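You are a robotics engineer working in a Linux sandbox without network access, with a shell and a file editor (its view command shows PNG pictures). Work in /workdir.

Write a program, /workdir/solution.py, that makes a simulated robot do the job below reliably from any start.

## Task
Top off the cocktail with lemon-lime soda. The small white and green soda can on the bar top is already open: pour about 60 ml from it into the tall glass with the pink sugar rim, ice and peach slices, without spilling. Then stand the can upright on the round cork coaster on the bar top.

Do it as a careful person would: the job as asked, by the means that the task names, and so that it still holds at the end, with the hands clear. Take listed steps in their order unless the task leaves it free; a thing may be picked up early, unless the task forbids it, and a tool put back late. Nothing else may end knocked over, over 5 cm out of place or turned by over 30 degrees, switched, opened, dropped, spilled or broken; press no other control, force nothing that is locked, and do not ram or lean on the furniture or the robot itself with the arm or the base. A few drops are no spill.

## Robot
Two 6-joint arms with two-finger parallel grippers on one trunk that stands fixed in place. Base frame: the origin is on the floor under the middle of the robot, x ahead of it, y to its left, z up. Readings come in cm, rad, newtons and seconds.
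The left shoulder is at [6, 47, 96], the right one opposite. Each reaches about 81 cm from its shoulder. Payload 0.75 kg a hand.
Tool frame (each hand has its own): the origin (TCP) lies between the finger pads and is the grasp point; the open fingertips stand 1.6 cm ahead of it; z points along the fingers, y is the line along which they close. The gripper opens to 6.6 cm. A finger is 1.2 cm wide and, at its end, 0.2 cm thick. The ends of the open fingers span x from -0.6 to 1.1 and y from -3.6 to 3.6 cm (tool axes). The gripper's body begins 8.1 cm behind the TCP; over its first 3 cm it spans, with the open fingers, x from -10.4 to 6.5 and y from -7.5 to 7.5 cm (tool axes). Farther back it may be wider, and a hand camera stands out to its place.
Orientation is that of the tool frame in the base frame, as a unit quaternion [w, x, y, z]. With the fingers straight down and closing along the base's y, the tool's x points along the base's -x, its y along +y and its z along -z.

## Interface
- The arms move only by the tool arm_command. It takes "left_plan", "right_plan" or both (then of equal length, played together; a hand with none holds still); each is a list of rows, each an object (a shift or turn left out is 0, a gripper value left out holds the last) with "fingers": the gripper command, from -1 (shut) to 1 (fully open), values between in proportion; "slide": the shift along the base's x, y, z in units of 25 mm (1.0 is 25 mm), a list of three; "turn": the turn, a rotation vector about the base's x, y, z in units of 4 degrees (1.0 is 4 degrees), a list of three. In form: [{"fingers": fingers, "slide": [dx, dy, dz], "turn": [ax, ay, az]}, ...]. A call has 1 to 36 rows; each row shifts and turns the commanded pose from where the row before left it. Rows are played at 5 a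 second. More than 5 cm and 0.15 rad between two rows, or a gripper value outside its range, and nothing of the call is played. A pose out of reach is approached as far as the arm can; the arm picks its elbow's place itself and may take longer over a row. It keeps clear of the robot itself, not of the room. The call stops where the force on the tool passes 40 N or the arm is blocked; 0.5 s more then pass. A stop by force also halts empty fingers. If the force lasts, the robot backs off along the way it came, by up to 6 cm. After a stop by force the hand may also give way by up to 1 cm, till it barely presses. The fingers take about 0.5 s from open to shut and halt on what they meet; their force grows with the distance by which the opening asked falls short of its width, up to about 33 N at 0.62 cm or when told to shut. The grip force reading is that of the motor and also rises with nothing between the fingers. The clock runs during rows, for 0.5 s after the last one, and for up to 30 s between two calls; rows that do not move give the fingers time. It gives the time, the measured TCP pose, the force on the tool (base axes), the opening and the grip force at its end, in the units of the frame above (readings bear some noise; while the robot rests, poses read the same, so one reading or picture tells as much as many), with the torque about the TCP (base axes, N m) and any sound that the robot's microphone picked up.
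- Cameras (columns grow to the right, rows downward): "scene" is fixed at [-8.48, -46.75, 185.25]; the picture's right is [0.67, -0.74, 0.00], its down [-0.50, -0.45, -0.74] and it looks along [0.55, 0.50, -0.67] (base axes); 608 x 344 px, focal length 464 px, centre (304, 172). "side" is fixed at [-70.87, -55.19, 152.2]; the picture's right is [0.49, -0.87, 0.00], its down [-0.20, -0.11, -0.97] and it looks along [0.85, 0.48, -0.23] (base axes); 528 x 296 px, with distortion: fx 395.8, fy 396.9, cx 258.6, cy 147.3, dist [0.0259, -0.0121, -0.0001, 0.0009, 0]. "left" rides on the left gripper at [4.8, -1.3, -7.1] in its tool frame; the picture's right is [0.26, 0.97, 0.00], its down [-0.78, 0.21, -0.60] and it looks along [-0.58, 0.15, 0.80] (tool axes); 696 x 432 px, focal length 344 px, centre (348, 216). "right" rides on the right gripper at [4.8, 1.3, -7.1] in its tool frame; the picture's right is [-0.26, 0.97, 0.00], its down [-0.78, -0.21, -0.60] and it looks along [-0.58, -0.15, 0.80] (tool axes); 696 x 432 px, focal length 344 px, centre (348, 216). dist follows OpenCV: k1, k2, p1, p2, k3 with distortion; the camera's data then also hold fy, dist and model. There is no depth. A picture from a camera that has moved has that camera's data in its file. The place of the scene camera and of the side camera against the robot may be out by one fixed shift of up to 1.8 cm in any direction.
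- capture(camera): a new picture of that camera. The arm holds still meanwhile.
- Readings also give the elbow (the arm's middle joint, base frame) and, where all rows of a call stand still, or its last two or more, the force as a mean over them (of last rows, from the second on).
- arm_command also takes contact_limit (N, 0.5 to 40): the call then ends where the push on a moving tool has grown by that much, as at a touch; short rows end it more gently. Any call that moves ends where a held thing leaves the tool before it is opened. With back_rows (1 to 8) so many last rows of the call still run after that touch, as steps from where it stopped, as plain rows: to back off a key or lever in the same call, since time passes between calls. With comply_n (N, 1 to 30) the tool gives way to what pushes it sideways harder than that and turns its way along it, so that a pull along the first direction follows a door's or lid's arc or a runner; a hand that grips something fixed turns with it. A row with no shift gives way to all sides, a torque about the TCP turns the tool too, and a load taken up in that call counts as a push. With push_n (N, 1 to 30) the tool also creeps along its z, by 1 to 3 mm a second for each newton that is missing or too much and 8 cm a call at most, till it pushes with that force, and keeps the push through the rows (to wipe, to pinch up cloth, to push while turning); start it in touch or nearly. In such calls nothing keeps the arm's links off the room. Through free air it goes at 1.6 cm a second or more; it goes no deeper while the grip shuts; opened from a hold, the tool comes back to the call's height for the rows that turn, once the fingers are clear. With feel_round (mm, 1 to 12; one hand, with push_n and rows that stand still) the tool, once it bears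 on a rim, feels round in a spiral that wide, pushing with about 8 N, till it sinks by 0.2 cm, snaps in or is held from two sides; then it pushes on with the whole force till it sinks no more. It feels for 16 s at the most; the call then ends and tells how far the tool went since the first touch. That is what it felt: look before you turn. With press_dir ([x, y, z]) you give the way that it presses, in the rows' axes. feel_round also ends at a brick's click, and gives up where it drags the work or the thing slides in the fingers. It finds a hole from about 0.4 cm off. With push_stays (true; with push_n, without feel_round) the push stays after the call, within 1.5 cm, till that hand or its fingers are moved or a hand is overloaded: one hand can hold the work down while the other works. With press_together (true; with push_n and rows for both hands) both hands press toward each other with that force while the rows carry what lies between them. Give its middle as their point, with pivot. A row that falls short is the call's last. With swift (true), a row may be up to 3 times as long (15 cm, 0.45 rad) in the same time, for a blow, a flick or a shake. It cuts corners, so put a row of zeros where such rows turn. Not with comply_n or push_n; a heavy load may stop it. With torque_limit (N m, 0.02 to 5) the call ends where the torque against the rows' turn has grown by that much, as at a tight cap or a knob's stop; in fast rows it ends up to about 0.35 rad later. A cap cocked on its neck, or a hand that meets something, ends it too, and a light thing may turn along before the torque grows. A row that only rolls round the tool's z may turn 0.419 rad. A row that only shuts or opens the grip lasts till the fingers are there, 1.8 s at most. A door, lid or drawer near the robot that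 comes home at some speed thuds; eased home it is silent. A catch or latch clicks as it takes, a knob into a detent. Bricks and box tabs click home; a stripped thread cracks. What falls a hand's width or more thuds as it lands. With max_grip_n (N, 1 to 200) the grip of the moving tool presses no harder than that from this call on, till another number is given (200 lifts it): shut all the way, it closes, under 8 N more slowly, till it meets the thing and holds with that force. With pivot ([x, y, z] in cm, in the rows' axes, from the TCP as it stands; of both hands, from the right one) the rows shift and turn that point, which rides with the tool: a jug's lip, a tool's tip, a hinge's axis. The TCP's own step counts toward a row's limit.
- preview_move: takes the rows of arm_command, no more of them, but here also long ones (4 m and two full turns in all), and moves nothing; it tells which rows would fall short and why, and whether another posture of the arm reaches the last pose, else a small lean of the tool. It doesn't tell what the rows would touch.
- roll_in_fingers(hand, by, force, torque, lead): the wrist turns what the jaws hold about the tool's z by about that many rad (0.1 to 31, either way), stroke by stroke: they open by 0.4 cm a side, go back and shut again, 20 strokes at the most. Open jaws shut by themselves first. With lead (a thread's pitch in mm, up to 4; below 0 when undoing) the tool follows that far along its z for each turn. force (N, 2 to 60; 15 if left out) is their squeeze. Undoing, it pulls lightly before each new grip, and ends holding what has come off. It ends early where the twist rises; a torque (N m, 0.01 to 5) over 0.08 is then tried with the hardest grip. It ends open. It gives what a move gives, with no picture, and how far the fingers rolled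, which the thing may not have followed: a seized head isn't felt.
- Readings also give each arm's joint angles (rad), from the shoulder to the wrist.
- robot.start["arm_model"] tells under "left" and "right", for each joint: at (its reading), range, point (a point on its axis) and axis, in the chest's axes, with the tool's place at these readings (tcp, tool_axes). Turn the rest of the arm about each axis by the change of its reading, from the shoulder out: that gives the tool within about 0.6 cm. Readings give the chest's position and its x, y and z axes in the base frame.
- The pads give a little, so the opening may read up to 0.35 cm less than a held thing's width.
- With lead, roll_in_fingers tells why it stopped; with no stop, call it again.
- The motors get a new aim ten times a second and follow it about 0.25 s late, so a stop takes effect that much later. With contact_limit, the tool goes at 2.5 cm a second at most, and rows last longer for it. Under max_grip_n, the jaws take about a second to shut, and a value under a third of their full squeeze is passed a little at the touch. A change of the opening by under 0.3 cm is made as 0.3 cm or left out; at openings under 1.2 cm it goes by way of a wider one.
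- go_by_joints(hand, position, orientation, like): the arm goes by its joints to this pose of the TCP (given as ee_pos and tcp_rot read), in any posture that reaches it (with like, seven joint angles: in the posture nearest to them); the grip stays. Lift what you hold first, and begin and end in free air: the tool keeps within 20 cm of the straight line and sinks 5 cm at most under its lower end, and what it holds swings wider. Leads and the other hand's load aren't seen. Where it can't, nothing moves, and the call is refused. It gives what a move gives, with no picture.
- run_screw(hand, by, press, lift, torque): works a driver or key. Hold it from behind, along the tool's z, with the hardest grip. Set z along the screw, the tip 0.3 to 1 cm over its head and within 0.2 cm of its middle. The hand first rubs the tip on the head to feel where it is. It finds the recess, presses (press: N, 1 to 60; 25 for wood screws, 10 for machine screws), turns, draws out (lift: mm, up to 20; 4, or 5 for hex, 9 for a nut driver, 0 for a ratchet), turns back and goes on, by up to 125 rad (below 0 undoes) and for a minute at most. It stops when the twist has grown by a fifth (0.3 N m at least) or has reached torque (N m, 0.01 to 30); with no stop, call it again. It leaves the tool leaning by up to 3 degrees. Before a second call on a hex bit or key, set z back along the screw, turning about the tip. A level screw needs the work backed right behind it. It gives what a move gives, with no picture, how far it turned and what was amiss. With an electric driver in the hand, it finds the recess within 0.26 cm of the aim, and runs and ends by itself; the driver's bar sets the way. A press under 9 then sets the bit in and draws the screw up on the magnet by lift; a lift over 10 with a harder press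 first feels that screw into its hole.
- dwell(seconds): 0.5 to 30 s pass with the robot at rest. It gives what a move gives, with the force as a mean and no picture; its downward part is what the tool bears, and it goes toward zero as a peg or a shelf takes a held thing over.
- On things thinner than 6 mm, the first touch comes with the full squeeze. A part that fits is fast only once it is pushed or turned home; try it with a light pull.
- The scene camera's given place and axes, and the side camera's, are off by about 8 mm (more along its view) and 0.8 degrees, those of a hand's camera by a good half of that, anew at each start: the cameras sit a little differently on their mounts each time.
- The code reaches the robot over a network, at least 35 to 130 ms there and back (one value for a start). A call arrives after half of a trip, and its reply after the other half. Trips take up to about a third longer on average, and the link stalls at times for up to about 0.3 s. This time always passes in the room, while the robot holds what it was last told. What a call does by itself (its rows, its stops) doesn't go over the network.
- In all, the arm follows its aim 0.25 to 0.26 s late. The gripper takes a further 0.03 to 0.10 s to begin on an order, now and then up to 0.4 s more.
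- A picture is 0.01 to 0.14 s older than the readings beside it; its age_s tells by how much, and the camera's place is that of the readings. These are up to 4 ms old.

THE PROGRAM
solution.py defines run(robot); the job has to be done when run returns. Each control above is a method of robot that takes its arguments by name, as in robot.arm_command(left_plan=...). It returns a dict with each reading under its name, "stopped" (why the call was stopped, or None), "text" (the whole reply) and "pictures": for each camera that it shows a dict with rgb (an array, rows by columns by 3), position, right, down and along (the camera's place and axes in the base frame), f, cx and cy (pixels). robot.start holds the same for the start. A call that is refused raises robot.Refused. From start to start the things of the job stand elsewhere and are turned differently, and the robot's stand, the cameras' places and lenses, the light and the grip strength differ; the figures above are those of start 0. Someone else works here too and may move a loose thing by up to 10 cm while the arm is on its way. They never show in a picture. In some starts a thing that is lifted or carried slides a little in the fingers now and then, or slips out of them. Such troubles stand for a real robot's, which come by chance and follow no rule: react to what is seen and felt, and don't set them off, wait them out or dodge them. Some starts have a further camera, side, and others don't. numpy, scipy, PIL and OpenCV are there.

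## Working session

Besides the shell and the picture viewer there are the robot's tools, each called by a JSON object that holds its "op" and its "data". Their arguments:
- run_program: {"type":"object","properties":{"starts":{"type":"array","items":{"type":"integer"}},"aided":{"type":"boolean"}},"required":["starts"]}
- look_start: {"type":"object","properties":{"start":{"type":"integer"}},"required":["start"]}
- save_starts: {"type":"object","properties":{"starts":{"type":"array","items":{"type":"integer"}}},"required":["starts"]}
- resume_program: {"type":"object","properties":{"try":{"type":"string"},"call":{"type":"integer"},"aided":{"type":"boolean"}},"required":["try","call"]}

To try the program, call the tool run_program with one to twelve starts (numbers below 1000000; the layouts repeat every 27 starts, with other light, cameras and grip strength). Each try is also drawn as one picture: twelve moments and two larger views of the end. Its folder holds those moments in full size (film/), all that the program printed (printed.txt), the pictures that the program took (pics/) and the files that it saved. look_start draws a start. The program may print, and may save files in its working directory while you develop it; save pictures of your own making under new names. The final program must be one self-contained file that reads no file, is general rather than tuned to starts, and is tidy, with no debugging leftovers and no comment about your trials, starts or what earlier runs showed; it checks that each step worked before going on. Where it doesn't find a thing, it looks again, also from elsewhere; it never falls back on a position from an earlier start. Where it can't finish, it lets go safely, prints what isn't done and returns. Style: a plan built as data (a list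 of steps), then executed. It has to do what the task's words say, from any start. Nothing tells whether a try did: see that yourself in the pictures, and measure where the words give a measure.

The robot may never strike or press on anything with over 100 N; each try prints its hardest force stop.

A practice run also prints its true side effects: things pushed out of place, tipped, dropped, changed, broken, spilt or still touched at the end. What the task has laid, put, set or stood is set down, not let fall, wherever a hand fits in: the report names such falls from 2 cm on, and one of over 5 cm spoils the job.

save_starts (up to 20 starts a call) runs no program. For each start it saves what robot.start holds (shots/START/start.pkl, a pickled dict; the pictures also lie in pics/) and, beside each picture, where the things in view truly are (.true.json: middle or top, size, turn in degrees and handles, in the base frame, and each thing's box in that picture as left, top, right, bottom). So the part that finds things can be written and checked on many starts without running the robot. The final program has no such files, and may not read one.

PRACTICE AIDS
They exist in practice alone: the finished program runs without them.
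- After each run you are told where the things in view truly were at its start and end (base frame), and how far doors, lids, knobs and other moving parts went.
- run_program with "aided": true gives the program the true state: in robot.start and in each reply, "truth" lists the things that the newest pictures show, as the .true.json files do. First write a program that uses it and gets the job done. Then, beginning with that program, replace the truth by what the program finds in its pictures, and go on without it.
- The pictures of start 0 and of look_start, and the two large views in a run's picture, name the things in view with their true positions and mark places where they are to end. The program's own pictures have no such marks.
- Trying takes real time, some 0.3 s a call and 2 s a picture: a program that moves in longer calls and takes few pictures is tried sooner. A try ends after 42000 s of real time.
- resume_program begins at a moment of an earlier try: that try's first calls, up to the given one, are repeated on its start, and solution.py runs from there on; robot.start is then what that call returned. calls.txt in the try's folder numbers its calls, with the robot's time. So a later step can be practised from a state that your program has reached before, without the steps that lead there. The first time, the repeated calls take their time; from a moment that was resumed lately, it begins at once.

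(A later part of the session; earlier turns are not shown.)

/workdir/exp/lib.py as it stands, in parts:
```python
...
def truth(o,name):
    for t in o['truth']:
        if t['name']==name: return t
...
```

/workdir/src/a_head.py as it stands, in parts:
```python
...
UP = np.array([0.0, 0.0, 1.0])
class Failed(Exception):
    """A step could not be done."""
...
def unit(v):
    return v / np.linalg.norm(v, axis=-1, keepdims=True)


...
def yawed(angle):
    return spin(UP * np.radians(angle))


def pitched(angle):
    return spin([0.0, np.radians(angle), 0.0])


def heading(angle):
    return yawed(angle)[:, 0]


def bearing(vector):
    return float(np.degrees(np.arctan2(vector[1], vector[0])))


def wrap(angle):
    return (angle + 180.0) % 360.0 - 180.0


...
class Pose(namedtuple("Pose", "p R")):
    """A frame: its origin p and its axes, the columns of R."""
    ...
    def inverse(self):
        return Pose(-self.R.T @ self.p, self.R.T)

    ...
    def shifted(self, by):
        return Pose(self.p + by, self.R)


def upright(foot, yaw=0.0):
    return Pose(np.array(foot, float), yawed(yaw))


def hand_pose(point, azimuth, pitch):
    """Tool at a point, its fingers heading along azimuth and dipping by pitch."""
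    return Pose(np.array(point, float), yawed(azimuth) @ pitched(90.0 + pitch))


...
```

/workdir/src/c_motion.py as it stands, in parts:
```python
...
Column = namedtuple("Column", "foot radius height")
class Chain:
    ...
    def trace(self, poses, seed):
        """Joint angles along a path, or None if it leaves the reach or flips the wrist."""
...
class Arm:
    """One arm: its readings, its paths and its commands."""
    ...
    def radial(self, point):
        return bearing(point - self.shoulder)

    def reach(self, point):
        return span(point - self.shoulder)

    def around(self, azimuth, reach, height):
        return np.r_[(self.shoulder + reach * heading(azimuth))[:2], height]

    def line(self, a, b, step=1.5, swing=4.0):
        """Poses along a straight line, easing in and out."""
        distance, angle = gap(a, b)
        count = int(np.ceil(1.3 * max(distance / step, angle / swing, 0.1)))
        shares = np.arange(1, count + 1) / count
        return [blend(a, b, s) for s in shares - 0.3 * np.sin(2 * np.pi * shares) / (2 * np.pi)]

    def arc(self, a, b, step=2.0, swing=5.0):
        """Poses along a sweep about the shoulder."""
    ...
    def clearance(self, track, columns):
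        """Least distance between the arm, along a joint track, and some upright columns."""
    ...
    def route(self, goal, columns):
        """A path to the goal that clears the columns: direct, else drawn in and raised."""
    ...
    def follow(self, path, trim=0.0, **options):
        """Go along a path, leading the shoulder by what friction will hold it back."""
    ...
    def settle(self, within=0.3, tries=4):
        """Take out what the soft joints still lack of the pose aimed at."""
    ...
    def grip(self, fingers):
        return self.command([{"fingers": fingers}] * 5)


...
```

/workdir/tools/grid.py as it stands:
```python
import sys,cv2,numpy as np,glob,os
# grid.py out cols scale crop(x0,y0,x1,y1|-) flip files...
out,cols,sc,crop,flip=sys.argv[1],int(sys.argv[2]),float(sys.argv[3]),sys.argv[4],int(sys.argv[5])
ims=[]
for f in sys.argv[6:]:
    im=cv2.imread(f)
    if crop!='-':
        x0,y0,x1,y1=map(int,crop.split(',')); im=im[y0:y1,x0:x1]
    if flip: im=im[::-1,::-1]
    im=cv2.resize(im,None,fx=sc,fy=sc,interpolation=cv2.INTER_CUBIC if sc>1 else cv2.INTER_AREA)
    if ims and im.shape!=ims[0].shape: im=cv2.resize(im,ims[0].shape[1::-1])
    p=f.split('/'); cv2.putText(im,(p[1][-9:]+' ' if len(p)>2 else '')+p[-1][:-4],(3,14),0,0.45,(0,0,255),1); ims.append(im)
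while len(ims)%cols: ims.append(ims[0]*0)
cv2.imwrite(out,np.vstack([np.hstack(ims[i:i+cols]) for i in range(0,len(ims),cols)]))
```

```bash
cd /workdir; ls src exp tools runs
cat > src/dev_log.py <<'E'


# ---- development only
import pickle as _pk
np.set_printoptions(precision=2, suppress=True, linewidth=160)
class Spy:
    def __init__(s, robot):
        s._r = robot; s.start = robot.start; s.Refused = robot.Refused; s.log = []; s.tag = ''; s.last = robot.start; s.n = 0; s.notes = {}
        s.truth = {t['name']: t for t in robot.start.get('truth', [])}
    def __getattr__(s, name):
        f = getattr(s._r, name)
        def call(**k):
            o = f(**k); s.n += 1
            if name == 'capture':
                now = {t['name']: t for t in o.get('truth', []) if t['name'] in ('lemon-lime soda can', 'sugar-rimmed glass', 'coaster')}
                s.truth.update(now)
                s.log.append(dict(tag=s.tag, n=s.n, cam=k['camera'], pic=o['pictures'][k['camera']], truth=now, notes=dict(s.notes),
                                  read={a: b for a, b in s.last.items() if a not in ('pictures', 'text', 'truth', 'arm_model')}))
            elif 'clock' in o:
                s.last = o
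                odd = [l for l in o['text'].split('\n') if not l.startswith(('left', 'right', 'chest', 'clock'))]
                if odd or o['stopped']: print('  call', s.n, o['stopped'], odd)
            return o
        return call
    def save(s): _pk.dump(s.log, open('log.pkl', 'wb'))
E
cat > exp/job0.py <<'E'
BAR=94.5
GRIP_HEIGHT=5.3; POUR_PITCH=30.; TURN_PITCH=48.; MOUTH_ASIDE=78.
def lens(arm):
    s=arm.inward
    C=np.array([[-.258*s,.966,0],[-.778,-.208*s,-.593],[-.573,-.153*s,.805]]).T
    return Pose(np.array([4.8,1.3*s,-7.1]),C)
class Job:
    def __init__(s,robot):
        s.robot=robot; s.update()
        arms=[Arm(robot,n) for n in('right','left')]
        s.hand,s.eye=sorted(arms,key=lambda a:max(a.reach(p) for p in(s.glass,s.can.p,s.coaster)))
    def update(s):
        T=s.robot.truth; f=lambda n:np.r_[T[n]['centre'][:2],T[n]['foot_top_z'][0]]
        s.glass=f('sugar-rimmed glass'); s.coaster=f('coaster'); s.can=upright(f('lemon-lime soda can'),T['lemon-lime soda can']['yaw'])
    def snap(s,arm,tag):
        s.robot.tag=tag; s.robot.notes['held']=None if s.hand.held is None else tuple(s.hand.held); s.robot.notes['hand']=s.hand.name
        s.robot.capture(camera=arm if isinstance(arm,str) else arm.name); s.update()
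        t=s.robot.truth['lemon-lime soda can']; return t
    def columns(s,can=True):
        return [Column(s.glass,4,24.5)]+([Column(s.can.p,2.9,10)] if can and s.hand.held is None else [])
    def travel(s,arm,goal):
        path=arm.route(goal,s.columns())
        if path is None: raise Failed('no route')
        arm.follow(path)
    def viewpoint(s,arm,target,options):
        for off,dist,elev,pitch in options:
            az=arm.radial(target)-arm.inward*off
            spot=target+dist*(yawed(az)@pitched(elev))@[-1,0,0]
            pose=hand_pose(np.zeros(3),az+arm.inward*10*np.sin(np.radians(pitch))*0+arm.inward*10,pitch); pose=pose.shifted(spot-pose.R@lens(arm).p)
            path=arm.route(pose,s.columns())
            if path is not None:
                arm.follow(path); return
        raise Failed('no viewpoint')
    def look_lid(s):
        s.viewpoint(s.hand,s.can.p+9.9*UP,[(0,18,55,82),(0,20,48,70),(0,24,42,58),(0,28,36,50)])
        s.snap(s.hand,'lid')
    def grasp_ok(s,az,pitch):
        A=s.hand; g=hand_pose(s.can.p+GRIP_HEIGHT*UP,az,pitch); pre=g.shifted(-9*heading(az))
        seed=A.chain.trace(A.arc(A.aim,pre.shifted(10*UP),6,15),A.q)
        tr=seed and A.chain.trace([pre.shifted(5*UP),pre,g,g.shifted(3*UP)],seed[-1])
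        return bool(tr) and A.clearance(tr,s.columns(False))>3
    def grasp(s,az,pitch):
        A=s.hand
        def goal(back): return hand_pose(s.can.p+GRIP_HEIGHT*UP+(0.6-back)*heading(az),az,pitch)
        s.travel(A,goal(9).shifted(6*UP)); A.follow(A.line(A.aim,goal(9))); A.settle(0.5,2)
        s.snap(A,'pre9')
        A.follow(A.line(A.aim,goal(5.5))); A.settle(); s.snap(A,'pre5')
        A.follow(A.line(A.aim,goal(0),0.8)); A.settle()
        A.grip(-1); t=s.snap(A,'grip'); A.held=A.pose.inverse()@s.can
        print('grip',A.opening,'held',A.held.p,'err',A.pose.p-A.aim.p,t['tilt'])
    def release(s):
        A=s.hand; A.grip(1); A.held=None
        back=-unit(A.pose.R[:,2]*[1,1,0])
        A.follow(A.line(A.aim,A.aim.shifted(8*back+0.8*UP),1.0)); t=s.snap(A,'released'); print('released',t['centre'],t['tilt'])
        A.follow(A.line(A.aim,A.aim.shifted(7*UP)))
    def take(s):
        A=s.hand; k=A.inward
        for attempt in range(4):
            s.look_lid()
            mouth=bearing(s.can.R[:,0]); rad=A.radial(s.can.p)
            good=[o for o in range(-20,66,5) if abs(o)>=20 and s.grasp_ok(rad-k*o,POUR_PITCH)]
            miss={o:wrap(k*(mouth-(rad-k*o))-MOUTH_ASIDE) for o in good}
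            o=min(good,key=lambda o:abs(miss[o]))
            print('mouth',mouth,'good',good,'best',o,miss[o])
            if abs(miss[o])<=10:
                s.grasp(rad-k*o,POUR_PITCH); return
            need=-miss[min(good,key=lambda o:abs(o-35))]
            free=[o for o in range(-20,71,5) if s.grasp_ok(rad-k*o,TURN_PITCH)]
            width=min(abs(need),free[-1]-free[0]); mid=np.clip(20,free[0]+width/2,free[-1]-width/2)
            o1,o2=mid+np.sign(need)*width/2,mid-np.sign(need)*width/2
            print('turn',need,o1,o2)
            s.grasp(rad-k*o1,TURN_PITCH)
            low=A.pose; up=A.aim.shifted(2*UP); A.follow(A.line(A.aim,up,0.7))
            c=A.aim@A.held
            def turned(a): return Pose(c.p,yawed(k*a)@c.R)@A.held.inverse()
            A.follow([turned(a) for a in np.linspace(0,o1-o2,int(width/3)+2)[1:]]); A.settle(0.5,2)
            t=s.snap(A,'turned'); print('turned',t['foot_top_z'],t['tilt'],A.pose.p-A.aim.p)
            A.follow(A.line(A.aim,A.aim.shifted(-2.8*UP),0.5)); t=s.snap(A,'down'); print('down',t['foot_top_z'],t['tilt'],A.pose.p-A.aim.p)
            s.release()
        raise Failed('turn')
E
cat > exp/e6.py <<'E'
def run(robot):
    robot=Spy(robot)
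    try:
        j=Job(robot); A=j.hand; j.take()
        A.follow(A.line(A.aim,A.aim.shifted(13*UP))); t=j.snap(A,'up')
        spot=A.around(A.radial(j.glass)-A.inward*14,A.reach(j.glass)-10,114)
        az=A.radial(spot)+A.inward*MOUTH_ASIDE
        lip=np.array([2.3,0,9.9])
        def pose(th):
            R=yawed(az)@pitched(th); return Pose(spot-R@lip,R)@A.held.inverse()
        j.travel(A,pose(0).shifted(6*UP))
        j.viewpoint(j.eye,spot,[(0,30,8,42)])
        A.follow(A.line(A.aim,pose(20),1,3))
        for th in range(24,72,4):
            A.follow(A.line(A.aim,pose(th),1,2)); robot.dwell(seconds=0.7); t=j.snap(j.eye,'t%d'%th)
        A.follow([pose(th) for th in range(70,126,2)]); robot.dwell(seconds=10); j.snap(j.eye,'empty')
    finally: robot.save()
E
cat src/a_head.py src/c_motion.py exp/job0.py src/dev_log.py exp/e6.py > solution.py
```

```text
exp:
e1.py
e2.py
e3.py
e4.py
e5.py
lib.py

runs:
003_start1
004_start1
005_start1
006_start1
007_start1
007_start5

src:
a_head.py
c_motion.py

tools:
crop.py
grid.py
layouts.py
mont.py
summ.py
```

{"op": "run_program", "data": {"starts": [1,0,3,8], "aided": true}}

```text
start 1: the program crashed; ended at 61 s after 36 calls; force stops 0; side effects: soda is still touched; picture: runs/008_start1/film.png
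truly, at the start (base frame, cm): lemon-lime soda can middle [35.7, -16.2, 99.4], turned 162.0 degrees; sugar-rimmed glass middle [54.4, -16.2, 105.8], turned 90.0 degrees; coaster middle [45.5, 4.7, 94.8], turned -95.0 degrees; pour spout middle [56.0, -51.8, 124.6], turned 114.0 degrees; peach vodka bottle middle [56.0, -51.8, 108.8], turned 114.0 degrees; paper straw middle [57.0, 46.3, 105.3], turned 166.0 degrees; paper straw middle [57.2, 44.9, 105.3], turned -165.0 degrees; paper straw middle [57.3, 47.1, 105.3], turned 154.0 degrees; paper straw middle [57.8, 47.9, 105.3], turned 143.0 degrees; paper straw middle [57.8, 43.8, 105.3], turned -132.0 degrees; paper straw middle [58.5, 48.5, 105.3], turned 130.0 degrees; paper straw middle [59.8, 48.9, 105.3], turned 96.0 degrees; pint glass middle [60.1, 45.9, 102.0], turned 90.0 degrees; paper straw middle [61.8, 43.4, 105.3], turned -46.0 degrees; paper straw middle [62.5, 44.0, 105.3], turned -35.0 degrees; pour spout middle [61.0, -62.0, 125.2], turned 114.0 degrees
truly, at the end (base frame, cm): lemon-lime soda can middle [50.8, -34.4, 114.9], turned 96.0 degrees; sugar-rimmed glass middle [54.4, -16.2, 105.8], turned 90.0 degrees; coaster middle [45.5, 4.7, 94.8], turned -95.0 degrees; ice cube middle [53.7, -14.9, 116.6], turned 97.0 degrees; pour spout middle [56.0, -51.8, 124.6], turned 114.0 degrees; peach vodka bottle middle [56.0, -51.8, 108.8], turned 114.0 degrees; peach bellini bottle middle [71.5, -50.5, 105.8], turned 120.0 degrees; paper straw middle [57.0, 46.3, 105.3], turned 166.0 degrees; paper straw middle [57.2, 44.9, 105.3], turned -165.0 degrees; paper straw middle [57.3, 47.1, 105.3], turned 154.0 degrees; paper straw middle [57.8, 47.9, 105.3], turned 143.0 degrees; paper straw middle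 [57.8, 43.8, 105.3], turned -132.0 degrees; paper straw middle [58.5, 48.5, 105.3], turned 130.0 degrees; pour spout middle [61.0, -62.0, 125.2], turned 114.0 degrees; peach schnapps bottle middle [61.0, -62.0, 109.1], turned 114.0 degrees; paper straw middle [59.8, 48.9, 105.3], turned 96.0 degrees
truly, parts that move: ring pull turns from 0 (shut) to 85 (open) degrees: -0 at the start, -0 to -0 on the way, -0 at the end
mouth 162.0 good [-20, 20, 25, 30, 35, 40, 45, 50, 55, 60, 65] best -20 17.95837332399003
turn -72.95837332399003 -16.479186661995016 56.479186661995016
grip 5.5 held [ 3.8  -0.11  3.62] err [-0.12 -0.02 -0.07] 0
turned [96.0, 106.0] 1 [-0.24 -0.31 -0.13]
down [94.5, 104.5] 1 [-0.01 -0.08  1.08]
released [35.7, -16.0, 99.4] 0
mouth 90.0 good [-20, 20, 25, 30, 35, 40, 45, 50, 55, 60, 65] best 35 0.773095085219353
grip 5.5 held [ 4.86 -0.01  2.18] err [ 0.   -0.09  0.  ] 0
Traceback (most recent call last):
  File "solution.py", line 443, in run
    j.viewpoint(j.eye,spot,[(0,30,8,42)])
    ~~~~~~~~~~~^^^^^^^^^^^^^^^^^^^^^^^^^^
  File "solution.py", line 359, in viewpoint
    raise Failed('no viewpoint')
<run_path>.Failed: no viewpoint

start 0: the program crashed; ended at 94 s after 59 calls; force stops 0; side effects: soda is still touched; picture: runs/008_start0/film.png
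truly, at the start (base frame, cm): lemon-lime soda can middle [46.1, -27.2, 99.4], turned -78.0 degrees; sugar-rimmed glass middle [59.4, -16.2, 105.8], turned 90.0 degrees; coaster middle [36.2, -4.1, 94.8], turned 170.0 degrees; ring pull middle [45.9, -26.4, 104.2], turned to -0.0 degrees (shut 0.0, open 85.0); pour spout middle [61.0, -51.8, 124.6], turned 114.0 degrees; peach vodka bottle middle [61.0, -51.8, 108.8], turned 114.0 degrees; paper straw middle [62.0, 46.3, 105.3], turned 166.0 degrees; paper straw middle [62.2, 44.9, 105.3], turned -165.0 degrees; paper straw middle [62.3, 47.1, 105.3], turned 154.0 degrees; paper straw middle [62.8, 43.8, 105.3], turned -132.0 degrees; paper straw middle [64.8, 48.9, 105.3], turned 96.0 degrees; pint glass middle [65.1, 45.9, 102.0], turned 90.0 degrees; paper straw middle [66.8, 43.4, 105.3], turned -46.0 degrees; paper straw middle [67.5, 44.0, 105.3], turned -35.0 degrees; pour spout middle [66.0, -62.0, 125.2], turned 114.0 degrees; peach schnapps bottle middle [66.0, -62.0, 109.1], turned 114.0 degrees
truly, at the end (base frame, cm): lemon-lime soda can middle [55.5, -35.3, 115.0], turned 93.0 degrees; sugar-rimmed glass middle [59.4, -16.2, 105.8], turned 90.0 degrees; coaster middle [36.2, -4.1, 94.8], turned 170.0 degrees; ice cube middle [60.1, -17.6, 113.9], turned 88.0 degrees; pour spout middle [61.0, -51.8, 124.6], turned 114.0 degrees; peach vodka bottle middle [61.0, -51.8, 108.8], turned 114.0 degrees; ice cube middle [58.7, -14.9, 116.6], turned 97.0 degrees; twist-off cap middle [76.5, -50.5, 117.1], turned 120.0 degrees; peach bellini bottle middle [76.5, -50.5, 105.8], turned 120.0 degrees; pour spout middle [66.0, -62.0, 125.2], turned 114.0 degrees; peach schnapps bottle middle [66.0, -62.0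, 109.1], turned 114.0 degrees; paper straw middle [62.0, 46.3, 105.3], turned 166.0 degrees; paper straw middle [62.2, 44.9, 105.3], turned -165.0 degrees; paper straw middle [62.3, 47.1, 105.3], turned 154.0 degrees; paper straw middle [62.8, 43.8, 105.3], turned -132.0 degrees; paper straw middle [64.8, 48.9, 105.3], turned 96.0 degrees
truly, parts that move: ring pull turns from 0 (shut) to 85 (open) degrees: -0 at the start, -0 to -0 on the way, -0 at the end
mouth -78.0 good [-20, 20, 25, 30, 35, 40, 45, 50, 55, 60, 65] best 65 -117.27857466680092
turn 147.27857466680092 70.0 -20.0
grip 5.5 held [ 3.92 -0.02  3.4 ] err [-0.03 -0.04 -0.15] 0
turned [96.9, 107.2] 3 [-0.07 -0.01 -0.11]
down [94.4, 104.7] 3 [-0.23 -0.02  0.23]
released [46.3, -26.9, 99.4] 0
mouth 11.0 good [-20, 20, 25, 30, 35, 40, 45, 50, 55, 60, 65] best 65 -28.508153698747208
turn 58.50815369874721 49.254076849373604 -9.254076849373604
grip 5.5 held [3.87 0.16 3.51] err [-0.01  0.08 -0.11] 0
turned [96.9, 107.1] 2 [-0.4  -0.14  0.  ]
down [94.4, 104.6] 2 [-0.25 -0.15  0.36]
released [46.7, -26.9, 99.4] 0
mouth 69.0 good [-20, 20, 25, 30, 35, 40, 45, 50, 55, 60, 65] best 35 -0.2828082408071282
grip 5.47 held [4.82 0.15 2.17] err [-0.   -0.02 -0.04] 0
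Traceback (most recent call last):
  File "solution.py", line 443, in run
    j.viewpoint(j.eye,spot,[(0,30,8,42)])
    ~~~~~~~~~~~^^^^^^^^^^^^^^^^^^^^^^^^^^
  File "solution.py", line 359, in viewpoint
    raise Failed('no viewpoint')
<run_path>.Failed: no viewpoint

start 3: the program crashed; ended at 69 s after 38 calls; force stops 0; side effects: soda is still touched; picture: runs/008_start3/film.png
truly, at the start (base frame, cm): lemon-lime soda can middle [33.4, -6.0, 99.4], turned -24.0 degrees; sugar-rimmed glass middle [54.4, 13.8, 105.8], turned 90.0 degrees; coaster middle [41.6, 26.3, 94.8], turned 66.0 degrees; pour spout middle [61.0, -32.0, 125.2], turned 114.0 degrees; peach slice middle [59.8, -47.0, 95.8], turned -90.0 degrees; peach schnapps bottle middle [61.0, -32.0, 109.1], turned 114.0 degrees; ice cube middle [63.5, 51.0, 101.2], turned 84.0 degrees; pour spout middle [56.0, -21.8, 124.6], turned 114.0 degrees; peach bowl middle [62.0, -47.0, 97.3], turned 90.0 degrees; peach vodka bottle middle [56.0, -21.8, 108.8], turned 114.0 degrees; ice bucket middle [63.5, 56.0, 100.5], turned 90.0 degrees; ice cube middle [64.0, 57.4, 100.6], turned 156.0 degrees; peach slice middle [64.2, -47.0, 95.8], turned 90.0 degrees; ice cube middle [53.7, 15.1, 116.6], turned 97.0 degrees; paper straw middle [57.8, 73.8, 105.3], turned -132.0 degrees; ice cube middle [67.2, 50.6, 101.5], turned 123.0 degrees
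truly, at the end (base frame, cm): lemon-lime soda can middle [51.8, 33.4, 115.0], turned -96.0 degrees; sugar-rimmed glass middle [54.4, 13.8, 105.8], turned 90.0 degrees; coaster middle [41.6, 26.3, 94.8], turned 66.0 degrees; ice cube middle [53.7, 15.1, 116.6], turned 97.0 degrees; ice cube middle [55.4, 15.3, 113.9], turned 84.0 degrees; plain tall glass middle [73.0, 38.5, 105.8], turned 90.0 degrees; ice bucket middle [63.5, 56.0, 100.5], turned 90.0 degrees; ice cube middle [64.0, 57.4, 100.6], turned 156.0 degrees; ice cube middle [68.6, 57.4, 101.8], turned 89.0 degrees; ice cube middle [68.4, 60.3, 101.4], turned 127.0 degrees; pour spout middle [61.0, -32.0, 125.2], turned 114.0 degrees; ice cube middle [63.6, 62.3, 99.1], turned 62.0 degrees; peach slice middle [59.8, -47.0, 95.8], turned -90.0 degrees; ice cube middle [66.4, 61.3, 99.1], turned 68.0 degrees; peach schnapps bottle middle [61.0, -32.0, 109.1], turned 114.0 degrees; pour spout middle [56.0, -21.8, 124.6], turned 114.0 degrees
truly, parts that move: ring pull turns from 0 (shut) to 85 (open) degrees: -0 at the start, -0 to -0 on the way, -0 at the end
mouth -24.000000000000004 good [-20, 20, 25, 30, 35, 40, 45, 50, 55, 60, 65] best 65 -51.67895302271512
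turn 81.67895302271513 60.0 -20.0
grip 5.55 held [ 3.01 -1.25  4.17] err [ 0.   -0.1  -0.19] 0
turned [96.2, 106.5] 3 [-0.11  0.06 -0.1 ]
down [94.4, 104.8] 5 [-0.05 -0.09  0.9 ]
released [35.5, -8.3, 99.4] 0
mouth -117.0 good [-20, 20, 25, 30, 35, 40, 45, 50, 55, 60] best 25 2.061730599126662
grip 5.34 held [ 3.52 -2.04  4.03] err [-0.03  0.   -0.22] 0
Traceback (most recent call last):
  File "solution.py", line 443, in run
    j.viewpoint(j.eye,spot,[(0,30,8,42)])
    ~~~~~~~~~~~^^^^^^^^^^^^^^^^^^^^^^^^^^
  File "solution.py", line 359, in viewpoint
    raise Failed('no viewpoint')
<run_path>.Failed: no viewpoint

start 8: the program crashed; ended at 33 s after 16 calls; force stops 0; side effects: soda is still touched; picture: runs/008_start8/film.png
truly, at the start (base frame, cm): lemon-lime soda can middle [53.7, -0.6, 99.4], turned -144.0 degrees; sugar-rimmed glass middle [64.0, 20.0, 105.8], turned 135.0 degrees; coaster middle [50.5, 15.8, 94.8], turned 150.0 degrees; ice cube middle [36.1, 51.9, 99.5], turned 139.0 degrees; ice cube middle [40.2, 49.6, 100.1], turned 93.0 degrees; ice cube middle [34.6, 56.0, 99.3], turned 148.0 degrees; ice cube middle [38.0, 54.6, 99.4], turned -90.0 degrees; ice cube middle [40.8, 53.1, 99.3], turned 151.0 degrees; ice cube middle [40.0, 57.6, 100.6], turned -159.0 degrees; ice cube middle [44.2, 52.6, 101.2], turned 129.0 degrees; ice cube middle [43.0, 50.5, 99.2], turned 153.0 degrees; ice cube middle [37.4, 58.0, 98.9], turned -166.0 degrees; paper straw middle [24.1, 64.8, 105.3], turned -87.0 degrees; ice bucket middle [40.6, 56.2, 100.5], turned 135.0 degrees; paper straw middle [22.9, 65.1, 105.3], turned -120.0 degrees; ice cube middle [36.2, 60.7, 99.1], turned 107.0 degrees
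truly, at the end (base frame, cm): lemon-lime soda can middle [58.7, 39.1, 114.1], turned -88.0 degrees; sugar-rimmed glass middle [64.0, 20.0, 105.8], turned 135.0 degrees; coaster middle [50.5, 15.8, 94.8], turned 150.0 degrees; plain tall glass middle [59.8, 50.6, 105.8], turned 135.0 degrees; ice cube middle [62.6, 20.4, 116.6], turned 142.0 degrees; ice cube middle [65.6, 19.4, 113.9], turned 133.0 degrees; ice bucket middle [40.6, 56.2, 100.5], turned 135.0 degrees; paper straw middle [24.1, 64.8, 105.3], turned -87.0 degrees
truly, parts that move: ring pull turns from 0 (shut) to 85 (open) degrees: -0 at the start, -0 to -0 on the way, -0 at the end
mouth -144.0 good [-20, 20, 25, 30, 35, 40, 45, 50] best -20 1.0601088528043192
grip 5.33 held [ 4.73 -0.11  2.07] err [-0.01 -0.02 -0.17] 0
Traceback (most recent call last):
  File "solution.py", line 443, in run
    j.viewpoint(j.eye,spot,[(0,30,8,42)])
    ~~~~~~~~~~~^^^^^^^^^^^^^^^^^^^^^^^^^^
  File "solution.py", line 359, in viewpoint
    raise Failed('no viewpoint')
<run_path>.Failed: no viewpoint
```

```bash
cd /workdir; sed -i 's/spot=A.around(A.radial(j.glass)-A.inward\*14,A.reach(j.glass)-10,114)/spot=A.around(A.radial(j.glass)+A.inward*3,A.reach(j.glass)-15,112)/; s/j.viewpoint(j.eye,spot,\[(0,30,8,42)\])/j.viewpoint(j.eye,spot,[(0,30,8,42),(0,36,8,42),(0,42,5,40)])/' exp/e6.py
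cat src/a_head.py src/c_motion.py exp/job0.py src/dev_log.py exp/e6.py > solution.py
python3 tools/grid.py view/a.png 4 0.65 - 0 $(ls runs/008_start3/pics/*left.png | tail -n +2)
```

```text
(no output)
```

View /workdir/view/a.png

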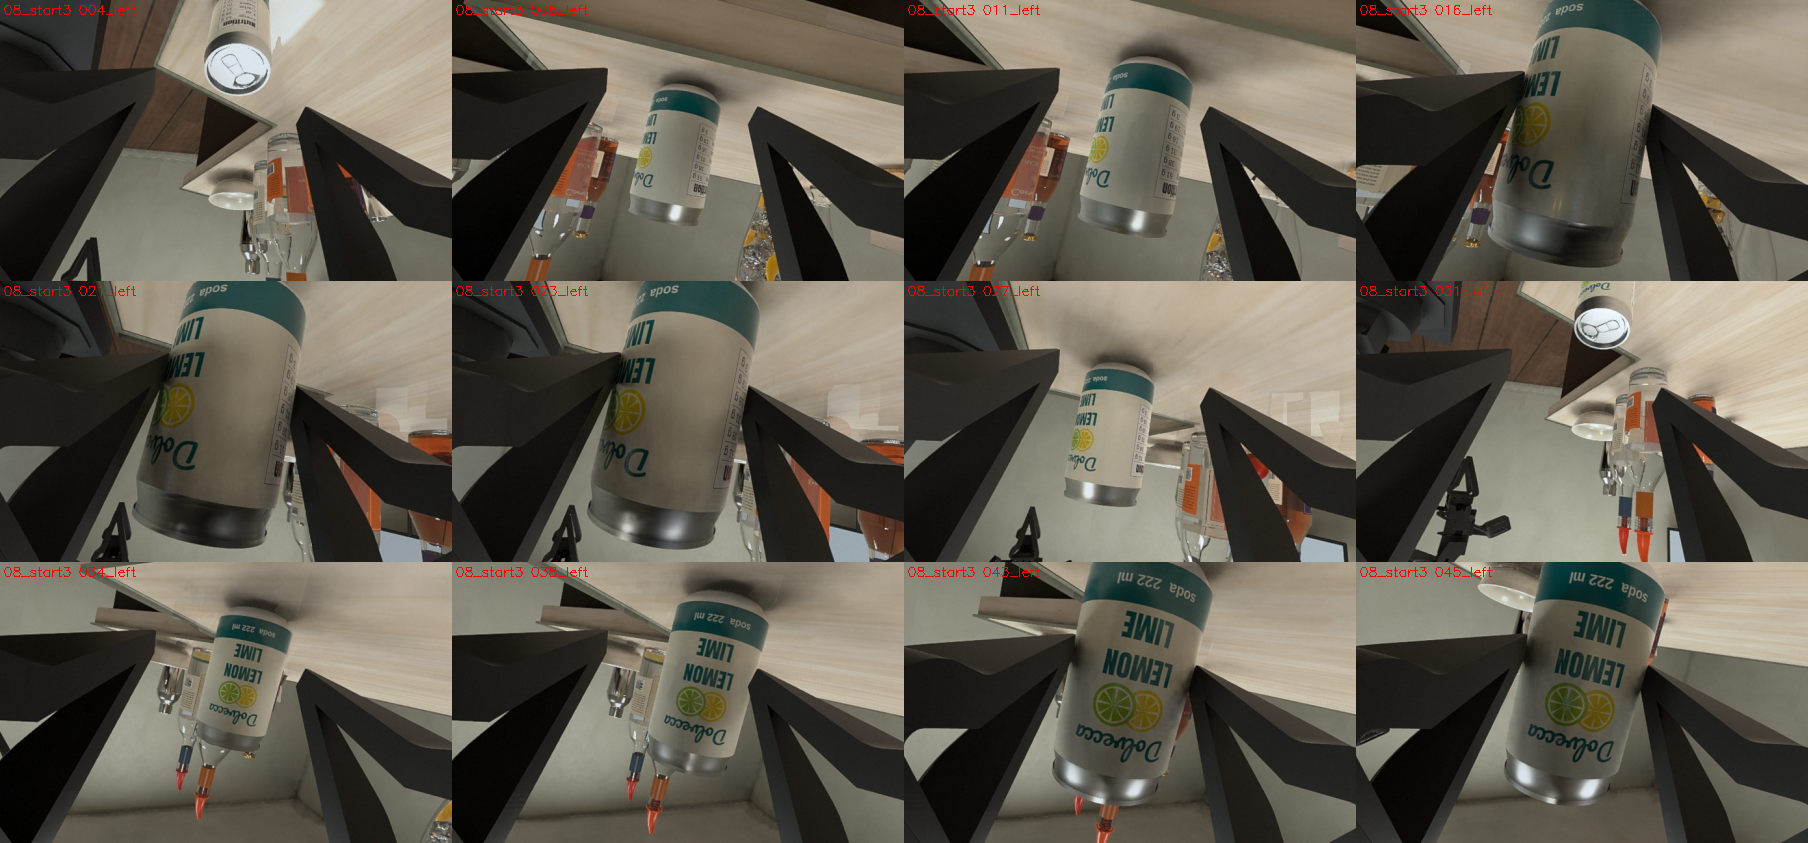

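{"op": "run_program", "data": {"starts": [1,4,6,12,17,22], "aided": true}}

```text
start 1: the program ran to its end; ended at 125 s after 79 calls; force stops 0; side effects: soda tipped; spilled 173 ml or g; soda is still touched; something was spilt; picture: runs/009_start1/film.png
truly, at the start (base frame, cm): lemon-lime soda can middle [35.7, -16.2, 99.4], turned 162.0 degrees; sugar-rimmed glass middle [54.4, -16.2, 105.8], turned 90.0 degrees; coaster middle [45.5, 4.7, 94.8], turned -95.0 degrees; pour spout middle [56.0, -51.8, 124.6], turned 114.0 degrees; peach vodka bottle middle [56.0, -51.8, 108.8], turned 114.0 degrees; paper straw middle [57.0, 46.3, 105.3], turned 166.0 degrees; paper straw middle [57.2, 44.9, 105.3], turned -165.0 degrees; paper straw middle [57.3, 47.1, 105.3], turned 154.0 degrees; paper straw middle [57.8, 47.9, 105.3], turned 143.0 degrees; paper straw middle [57.8, 43.8, 105.3], turned -132.0 degrees; paper straw middle [58.5, 48.5, 105.3], turned 130.0 degrees; paper straw middle [59.8, 48.9, 105.3], turned 96.0 degrees; pint glass middle [60.1, 45.9, 102.0], turned 90.0 degrees; paper straw middle [61.8, 43.4, 105.3], turned -46.0 degrees; paper straw middle [62.5, 44.0, 105.3], turned -35.0 degrees; pour spout middle [61.0, -62.0, 125.2], turned 114.0 degrees
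truly, at the end (base frame, cm): lemon-lime soda can middle [41.6, -25.3, 116.0], turned -68.0 degrees; sugar-rimmed glass middle [54.4, -16.2, 105.8], turned 90.0 degrees; coaster middle [45.5, 4.7, 94.8], turned -95.0 degrees; ring pull middle [39.7, -21.3, 114.2], turned to -0.0 degrees (shut 0.0, open 85.0); ice cube middle [53.7, -14.9, 116.6], turned 97.0 degrees; pour spout middle [56.0, -51.8, 124.6], turned 114.0 degrees; peach vodka bottle middle [56.0, -51.8, 108.8], turned 114.0 degrees; twist-off cap middle [71.5, -50.5, 117.1], turned 120.0 degrees; ice cube middle [58.5, 21.6, 100.1], turned 48.0 degrees; ice cube middle [61.1, 20.3, 99.2], turned 108.0 degrees; peach bellini bottle middle [71.5, -50.5, 105.8], turned 120.0 degrees; ice cube middle [63.5, 21.0, 101.2], turned 84.0 degrees; pour spout middle [61.0, -62.0, 125.2], turned 114.0 degrees; peach schnapps bottle middle [61.0, -62.0, 109.1], turned 114.0 degrees; ice cube middle [61.4, 23.7, 99.3], turned 106.0 degrees; ice cube middle [60.4, 26.7, 99.4], turned -135.0 degrees
truly, parts that move: ring pull turns from 0 (shut) to 85 (open) degrees: -0 at the start, -0 to -0 on the way, -0 at the end
mouth 162.0 good [-20, 20, 25, 30, 35, 40, 45, 50, 55, 60, 65] best -20 17.95837332399003
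turn -72.95837332399003 -16.479186661995016 56.479186661995016
grip 5.5 held [ 3.88 -0.15  3.49] err [-0.06 -0.   -0.11] 0
turned [96.2, 106.3] 2 [-0.16 -0.09  0.04]
down [94.5, 104.4] 0 [ 0.04 -0.1   1.07]
released [35.8, -16.1, 99.4] 0
mouth 90.0 good [-20, 20, 25, 30, 35, 40, 45, 50, 55, 60, 65] best 35 0.9618046199203434
grip 5.5 held [ 4.93 -0.05  2.18] err [0.04 0.05 0.06] 0

start 4: the program ran to its end; ended at 153 s after 101 calls; force stops 0; side effects: soda tipped; spilled 193 ml or g; soda is still touched; something was spilt; picture: runs/009_start4/film.png
truly, at the start (base frame, cm): lemon-lime soda can middle [36.8, -28.8, 99.4], turned -70.0 degrees; sugar-rimmed glass middle [54.4, -26.2, 105.8], turned 90.0 degrees; coaster middle [42.2, -5.1, 94.8], turned -150.0 degrees; ring pull middle [36.5, -28.0, 104.2], turned to -0.0 degrees (shut 0.0, open 85.0); paper straw middle [57.3, 37.1, 105.3], turned 154.0 degrees; paper straw middle [57.0, 36.3, 105.3], turned 166.0 degrees; pour spout middle [56.0, -61.8, 124.6], turned 114.0 degrees; paper straw middle [57.8, 37.9, 105.3], turned 143.0 degrees; paper straw middle [57.2, 34.9, 105.3], turned -165.0 degrees; ice cube middle [55.1, -27.6, 113.9], turned 88.0 degrees; peach vodka bottle middle [56.0, -61.8, 108.8], turned 114.0 degrees; ice cube middle [53.7, -24.9, 116.6], turned 97.0 degrees; paper straw middle [59.8, 38.9, 105.3], turned 96.0 degrees; paper straw middle [57.8, 33.8, 105.3], turned -132.0 degrees; pint glass middle [60.1, 35.9, 102.0], turned 90.0 degrees; paper straw middle [61.8, 33.4, 105.3], turned -46.0 degrees
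truly, at the end (base frame, cm): lemon-lime soda can middle [39.3, -35.0, 116.9], turned -95.0 degrees; sugar-rimmed glass middle [54.4, -26.2, 105.8], turned 90.0 degrees; coaster middle [42.2, -5.1, 94.8], turned -150.0 degrees; ring pull middle [38.5, -30.7, 114.9], turned to -0.0 degrees (shut 0.0, open 85.0); ice cube middle [55.1, -27.6, 113.9], turned 88.0 degrees; ice cube middle [53.7, -24.9, 116.6], turned 97.0 degrees; pour spout middle [56.0, -61.8, 124.6], turned 114.0 degrees; peach vodka bottle middle [56.0, -61.8, 108.8], turned 114.0 degrees; ice cube middle [63.5, 11.0, 101.2], turned 84.0 degrees; twist-off cap middle [71.5, -60.5, 117.1], turned 120.0 degrees; ice cube middle [61.4, 13.7, 99.3], turned 106.0 degrees; ice cube middle [60.4, 16.7, 99.4], turned -135.0 degrees; peach bellini bottle middle [71.5, -60.5, 105.8], turned 120.0 degrees; ice cube middle [67.2, 10.6, 101.5], turned 123.0 degrees; plain tall glass middle [73.0, -1.5, 105.8], turned 90.0 degrees; pour spout middle [61.0, -72.0, 125.2], turned 114.0 degrees
truly, parts that move: ring pull turns from 0 (shut) to 85 (open) degrees: -0 at the start, -0 to -0 on the way, -0 at the end
mouth -70.0 good [-20, 20, 25, 30, 35, 40, 45, 50, 55, 60, 65] best 65 -113.57922687248902
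turn 143.57922687248902 70.0 -20.0
grip 5.21 held [ 3.76 -0.61  3.76] err [0.03 0.   0.01] 0
turned [95.5, 105.7] 3 [-0.16 -0.05 -0.19]
down [94.5, 104.5] 1 [0.02 0.17 1.44]
released [35.6, -29.7, 99.4] 0
mouth 13.0 good [-20, 20, 25, 30, 35, 40, 45, 50, 55, 60, 65] best 65 -30.304554540009065
turn 60.304554540009065 50.15227727000453 -10.152277270004532
grip 5.6 held [ 2.89 -0.9   4.67] err [0.01 0.   0.1 ] 0
turned [95.5, 105.8] 4 [-0.15 -0.12 -0.33]
down [94.5, 104.6] 2 [-0.06  0.17  1.2 ]
released [35.5, -30.8, 99.4] 0
mouth 58.00000000000001 good [-20, 20, 25, 30, 35, 40, 45, 50, 55, 60, 65] best 50 1.2264984800302443
grip 5.46 held [ 4.26 -0.89  3.27] err [-0.01  0.03  0.02] 0

start 6: the program ran to its end; ended at 116 s after 79 calls; force stops 0; side effects: soda tipped; spilled 192 ml or g; soda is still touched; something was spilt; picture: runs/009_start6/film.png
truly, at the start (base frame, cm): lemon-lime soda can middle [41.9, -18.1, 99.4], turned 113.0 degrees; sugar-rimmed glass middle [54.4, -16.2, 105.8], turned 90.0 degrees; coaster middle [31.5, -7.5, 94.8], turned -89.0 degrees; pour spout middle [56.0, -51.8, 124.6], turned 114.0 degrees; peach vodka bottle middle [56.0, -51.8, 108.8], turned 114.0 degrees; paper straw middle [57.0, 46.3, 105.3], turned 166.0 degrees; paper straw middle [57.2, 44.9, 105.3], turned -165.0 degrees; paper straw middle [57.3, 47.1, 105.3], turned 154.0 degrees; paper straw middle [57.8, 47.9, 105.3], turned 143.0 degrees; paper straw middle [57.8, 43.8, 105.3], turned -132.0 degrees; paper straw middle [58.5, 48.5, 105.3], turned 130.0 degrees; paper straw middle [59.8, 48.9, 105.3], turned 96.0 degrees; pint glass middle [60.1, 45.9, 102.0], turned 90.0 degrees; paper straw middle [61.8, 43.4, 105.3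], turned -46.0 degrees; paper straw middle [62.5, 44.0, 105.3], turned -35.0 degrees; pour spout middle [61.0, -62.0, 125.2], turned 114.0 degrees
truly, at the end (base frame, cm): lemon-lime soda can middle [41.6, -24.7, 116.7], turned -66.0 degrees; sugar-rimmed glass middle [54.4, -16.2, 105.8], turned 90.0 degrees; coaster middle [31.5, -7.5, 94.8], turned -89.0 degrees; ring pull middle [39.7, -20.7, 114.8], turned to -0.0 degrees (shut 0.0, open 85.0); ice cube middle [55.1, -17.6, 113.9], turned 88.0 degrees; ice cube middle [53.7, -14.9, 116.6], turned 97.0 degrees; pour spout middle [56.0, -51.8, 124.6], turned 114.0 degrees; peach vodka bottle middle [56.0, -51.8, 108.8], turned 114.0 degrees; twist-off cap middle [71.5, -50.5, 117.1], turned 120.0 degrees; ice cube middle [58.5, 21.6, 100.1], turned 48.0 degrees; ice cube middle [61.1, 20.3, 99.2], turned 108.0 degrees; peach bellini bottle middle [71.5, -50.5, 105.8], turned 120.0 degrees; ice cube middle [63.5, 21.0, 101.2], turned 84.0 degrees; pour spout middle [61.0, -62.0, 125.2], turned 114.0 degrees; ice cube middle [61.4, 23.7, 99.3], turned 106.0 degrees; peach schnapps bottle middle [61.0, -62.0, 109.1], turned 114.0 degrees
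truly, parts that move: ring pull turns from 0 (shut) to 85 (open) degrees: -0 at the start, -0 to -0 on the way, -0 at the end
mouth 113.0 good [-20, 20, 25, 30, 35, 40, 45, 50, 55, 60, 65] best 20 16.147970359531257
turn -31.147970359531257 4.426014820234371 35.57398517976563
grip 5.51 held [3.88 0.22 3.56] err [-0.03 -0.04 -0.06] 0
turned [96.4, 106.3] 0 [-0.08 -0.04 -0.12]
down [94.5, 104.4] 0 [ 0.04 -0.07  0.82]
released [41.7, -17.9, 99.4] 0
mouth 82.0 good [-20, 20, 25, 30, 35, 40, 45, 50, 55, 60, 65] best 35 -0.20187633156490392
grip 5.44 held [4.95 0.19 2.09] err [0.06 0.04 0.04] 0

start 12: the program ran to its end; ended at 122 s after 78 calls; force stops 0; side effects: none; picture: runs/009_start12/film.png
truly, at the start (base frame, cm): lemon-lime soda can middle [35.7, -16.7, 99.4], turned 173.0 degrees; sugar-rimmed glass middle [54.4, -16.2, 105.8], turned 90.0 degrees; coaster middle [41.7, 0.6, 94.8], turned -15.0 degrees; pour spout middle [56.0, -51.8, 124.6], turned 114.0 degrees; peach vodka bottle middle [56.0, -51.8, 108.8], turned 114.0 degrees; paper straw middle [57.0, 46.3, 105.3], turned 166.0 degrees; paper straw middle [57.2, 44.9, 105.3], turned -165.0 degrees; paper straw middle [57.3, 47.1, 105.3], turned 154.0 degrees; paper straw middle [57.8, 47.9, 105.3], turned 143.0 degrees; paper straw middle [57.8, 43.8, 105.3], turned -132.0 degrees; paper straw middle [58.5, 48.5, 105.3], turned 130.0 degrees; paper straw middle [59.8, 48.9, 105.3], turned 96.0 degrees; pint glass middle [60.1, 45.9, 102.0], turned 90.0 degrees; paper straw middle [61.8, 43.4, 105.3], turned -46.0 degrees; paper straw middle [62.5, 44.0, 105.3], turned -35.0 degrees; pour spout middle [61.0, -62.0, 125.2], turned 114.0 degrees
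truly, at the end (base frame, cm): lemon-lime soda can middle [39.3, -9.8, 99.4], turned 35.0 degrees; sugar-rimmed glass middle [54.4, -16.2, 105.8], turned 90.0 degrees; coaster middle [41.7, 0.6, 94.8], turned -15.0 degrees; ring pull middle [38.6, -10.3, 104.2], turned to -0.0 degrees (shut 0.0, open 85.0); ice cube middle [53.7, -14.9, 116.6], turned 97.0 degrees; ice cube middle [55.1, -17.6, 113.9], turned 88.0 degrees; pour spout middle [56.0, -51.8, 124.6], turned 114.0 degrees; peach vodka bottle middle [56.0, -51.8, 108.8], turned 114.0 degrees; ice cube middle [58.5, 21.6, 100.1], turned 48.0 degrees; ice cube middle [61.1, 20.3, 99.2], turned 108.0 degrees; twist-off cap middle [71.5, -50.5, 117.1], turned 120.0 degrees; ice cube middle [57.2, 26.2, 99.5], turned 94.0 degrees; ice cube middle [63.5, 21.0, 101.2], turned 84.0 degrees; ice cube middle [61.4, 23.7, 99.3], turned 106.0 degrees
truly, parts that move: ring pull turns from 0 (shut) to 85 (open) degrees: -0 at the start, -0 to -0 on the way, -0 at the end
mouth 173.0 good [-20, 20, 25, 30, 35, 40, 45, 50, 55, 60, 65] best -20 29.417610034872695
turn -84.41761003487272 -20.0 64.41761003487272
grip 5.55 held [3.64 0.43 3.79] err [ 0.02  0.12 -0.05] 0
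turned [96.9, 107.5] 7 [-0.24 -0.29 -0.22]
down [94.4, 105.1] 7 [-0.26 -0.08  0.14]
released [35.1, -15.0, 99.4] 0
mouth 100.0 good [-20, 20, 25, 30, 35, 40, 45, 50, 55, 60, 65] best 25 -0.7263109939062531
grip 0.0 held [1.81 3.17 7.16] err [ 0.01  0.03 -0.11] 0
  call 76 None ['the right forearm leant on something, up to 10 N']
  call 77 None ['the right forearm leant on something, up to 12 N']

start 17: the program ran to its end; ended at 80 s after 57 calls; force stops 0; side effects: soda tipped; spilled 174 ml or g; soda is still touched; something was spilt; picture: runs/009_start17/film.png
truly, at the start (base frame, cm): lemon-lime soda can middle [45.6, -27.8, 99.4], turned 129.0 degrees; sugar-rimmed glass middle [54.4, -11.2, 105.8], turned 90.0 degrees; coaster middle [31.0, 10.7, 94.8], turned -164.0 degrees; ring pull middle [46.1, -28.5, 104.2], turned to -0.0 degrees (shut 0.0, open 85.0); pour spout middle [56.0, -46.8, 124.6], turned 114.0 degrees; peach vodka bottle middle [56.0, -46.8, 108.8], turned 114.0 degrees; paper straw middle [57.2, 49.9, 105.3], turned -165.0 degrees; paper straw middle [57.3, 52.1, 105.3], turned 154.0 degrees; paper straw middle [57.8, 48.8, 105.3], turned -132.0 degrees; paper straw middle [57.8, 52.9, 105.3], turned 143.0 degrees; paper straw middle [58.5, 53.5, 105.3], turned 130.0 degrees; paper straw middle [59.8, 53.9, 105.3], turned 96.0 degrees; paper straw middle [61.8, 48.4, 105.3], turned -46.0 degrees; pint glass middle [60.1, 50.9, 102.0], turned 90.0 degrees; pour spout middle [61.0, -57.0, 125.2], turned 114.0 degrees; paper straw middle [62.5, 49.0, 105.3], turned -35.0 degrees
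truly, at the end (base frame, cm): lemon-lime soda can middle [42.8, -23.6, 114.4], turned -75.0 degrees; sugar-rimmed glass middle [54.4, -11.2, 105.8], turned 90.0 degrees; coaster middle [31.0, 10.7, 94.8], turned -164.0 degrees; ring pull middle [40.8, -19.6, 112.6], turned to -0.0 degrees (shut 0.0, open 85.0); ice cube middle [52.4, -10.7, 114.0], turned 84.0 degrees; ice cube middle [55.1, -12.6, 113.9], turned 88.0 degrees; ice cube middle [53.7, -9.9, 116.6], turned 97.0 degrees; ice cube middle [55.4, -9.7, 113.9], turned 84.0 degrees; pour spout middle [56.0, -46.8, 124.6], turned 114.0 degrees; peach vodka bottle middle [56.0, -46.8, 108.8], turned 114.0 degrees; twist-off cap middle [71.5, -45.5, 117.1], turned 120.0 degrees; peach bellini bottle middle [71.5, -45.5, 105.8], turned 120.0 degrees; peach schnapps bottle middle [61.0, -57.0, 109.1], turned 114.0 degrees; pour spout middle [61.0, -57.0, 125.2], turned 114.0 degrees; ice cube middle [61.4, 28.7, 99.3], turned 106.0 degrees
truly, parts that move: ring pull turns from 0 (shut) to 85 (open) degrees: -0 at the start, -0 to -0 on the way, -0 at the end
mouth 129.0 good [-20, 20, 25, 30, 35, 40, 45, 50, 55, 60, 65] best -20 5.104533648127358
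grip 5.59 held [ 4.19 -1.42  3.28] err [ 0.03  0.1  -0.03] 0

start 22: the program ran to its end; ended at 117 s after 80 calls; force stops 0; side effects: soda tipped; spilled 169 ml or g; soda is still touched; something was spilt; picture: runs/009_start22/film.png
truly, at the start (base frame, cm): lemon-lime soda can middle [36.2, -39.0, 99.4], turned 172.0 degrees; sugar-rimmed glass middle [54.4, -11.2, 105.8], turned 90.0 degrees; coaster middle [44.7, 1.8, 94.8], turned -30.0 degrees; pour spout middle [56.0, -46.8, 124.6], turned 114.0 degrees; peach vodka bottle middle [56.0, -46.8, 108.8], turned 114.0 degrees; paper straw middle [57.2, 49.9, 105.3], turned -165.0 degrees; paper straw middle [57.0, 51.3, 105.3], turned 166.0 degrees; paper straw middle [57.3, 52.1, 105.3], turned 154.0 degrees; paper straw middle [57.8, 48.8, 105.3], turned -132.0 degrees; paper straw middle [57.8, 52.9, 105.3], turned 143.0 degrees; paper straw middle [58.5, 53.5, 105.3], turned 130.0 degrees; paper straw middle [61.8, 48.4, 105.3], turned -46.0 degrees; pint glass middle [60.1, 50.9, 102.0], turned 90.0 degrees; pour spout middle [61.0, -57.0, 125.2], turned 114.0 degrees; peach schnapps bottle middle [61.0, -57.0, 109.1], turned 114.0 degrees; ice bucket middle [63.5, 31.0, 100.5], turned 90.0 degrees
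truly, at the end (base frame, cm): lemon-lime soda can middle [42.2, -23.1, 115.3], turned -75.0 degrees; sugar-rimmed glass middle [54.4, -11.2, 105.8], turned 90.0 degrees; coaster middle [44.7, 1.8, 94.8], turned -30.0 degrees; ring pull middle [40.3, -19.0, 113.5], turned to -0.0 degrees (shut 0.0, open 85.0); ice cube middle [55.1, -12.6, 113.9], turned 88.0 degrees; ice cube middle [53.7, -9.9, 116.6], turned 97.0 degrees; ice cube middle [55.4, -9.7, 113.9], turned 84.0 degrees; pour spout middle [56.0, -46.8, 124.6], turned 114.0 degrees; peach vodka bottle middle [56.0, -46.8, 108.8], turned 114.0 degrees; twist-off cap middle [71.5, -45.5, 117.1], turned 120.0 degrees; peach bellini bottle middle [71.5, -45.5, 105.8], turned 120.0 degrees; pour spout middle [61.0, -57.0, 125.2], turned 114.0 degrees; peach schnapps bottle middle [61.0, -57.0, 109.1], turned 114.0 degrees
truly, parts that move: ring pull turns from 0 (shut) to 85 (open) degrees: -0 at the start, -0 to -0 on the way, -0 at the end; scored flap turns from 0 (shut) to 80 (open) degrees: 80 at the start, 80 to 80 on the way, 80 at the end
mouth 172.0 good [-20, 20, 25, 30, 35, 40, 45, 50, 55, 60, 65] best -20 59.180820781515536
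turn -114.18082078151554 -20.0 70.0
grip 5.42 held [ 3.93 -0.05  3.61] err [-0.02 -0.01  0.01] 0
turned [95.4, 106.0] 6 [-0.34 -0.1  -0.23]
down [94.5, 104.4] 0 [-0.   -0.12  0.93]
released [35.6, -39.1, 99.4] 0
mouth 82.0 good [-20, 20, 25, 30, 35, 40, 45, 50, 55, 60, 65] best 20 9.074606854508374
grip 5.57 held [ 3.93 -1.17  3.55] err [ 0.03 -0.08 -0.12] 0
```

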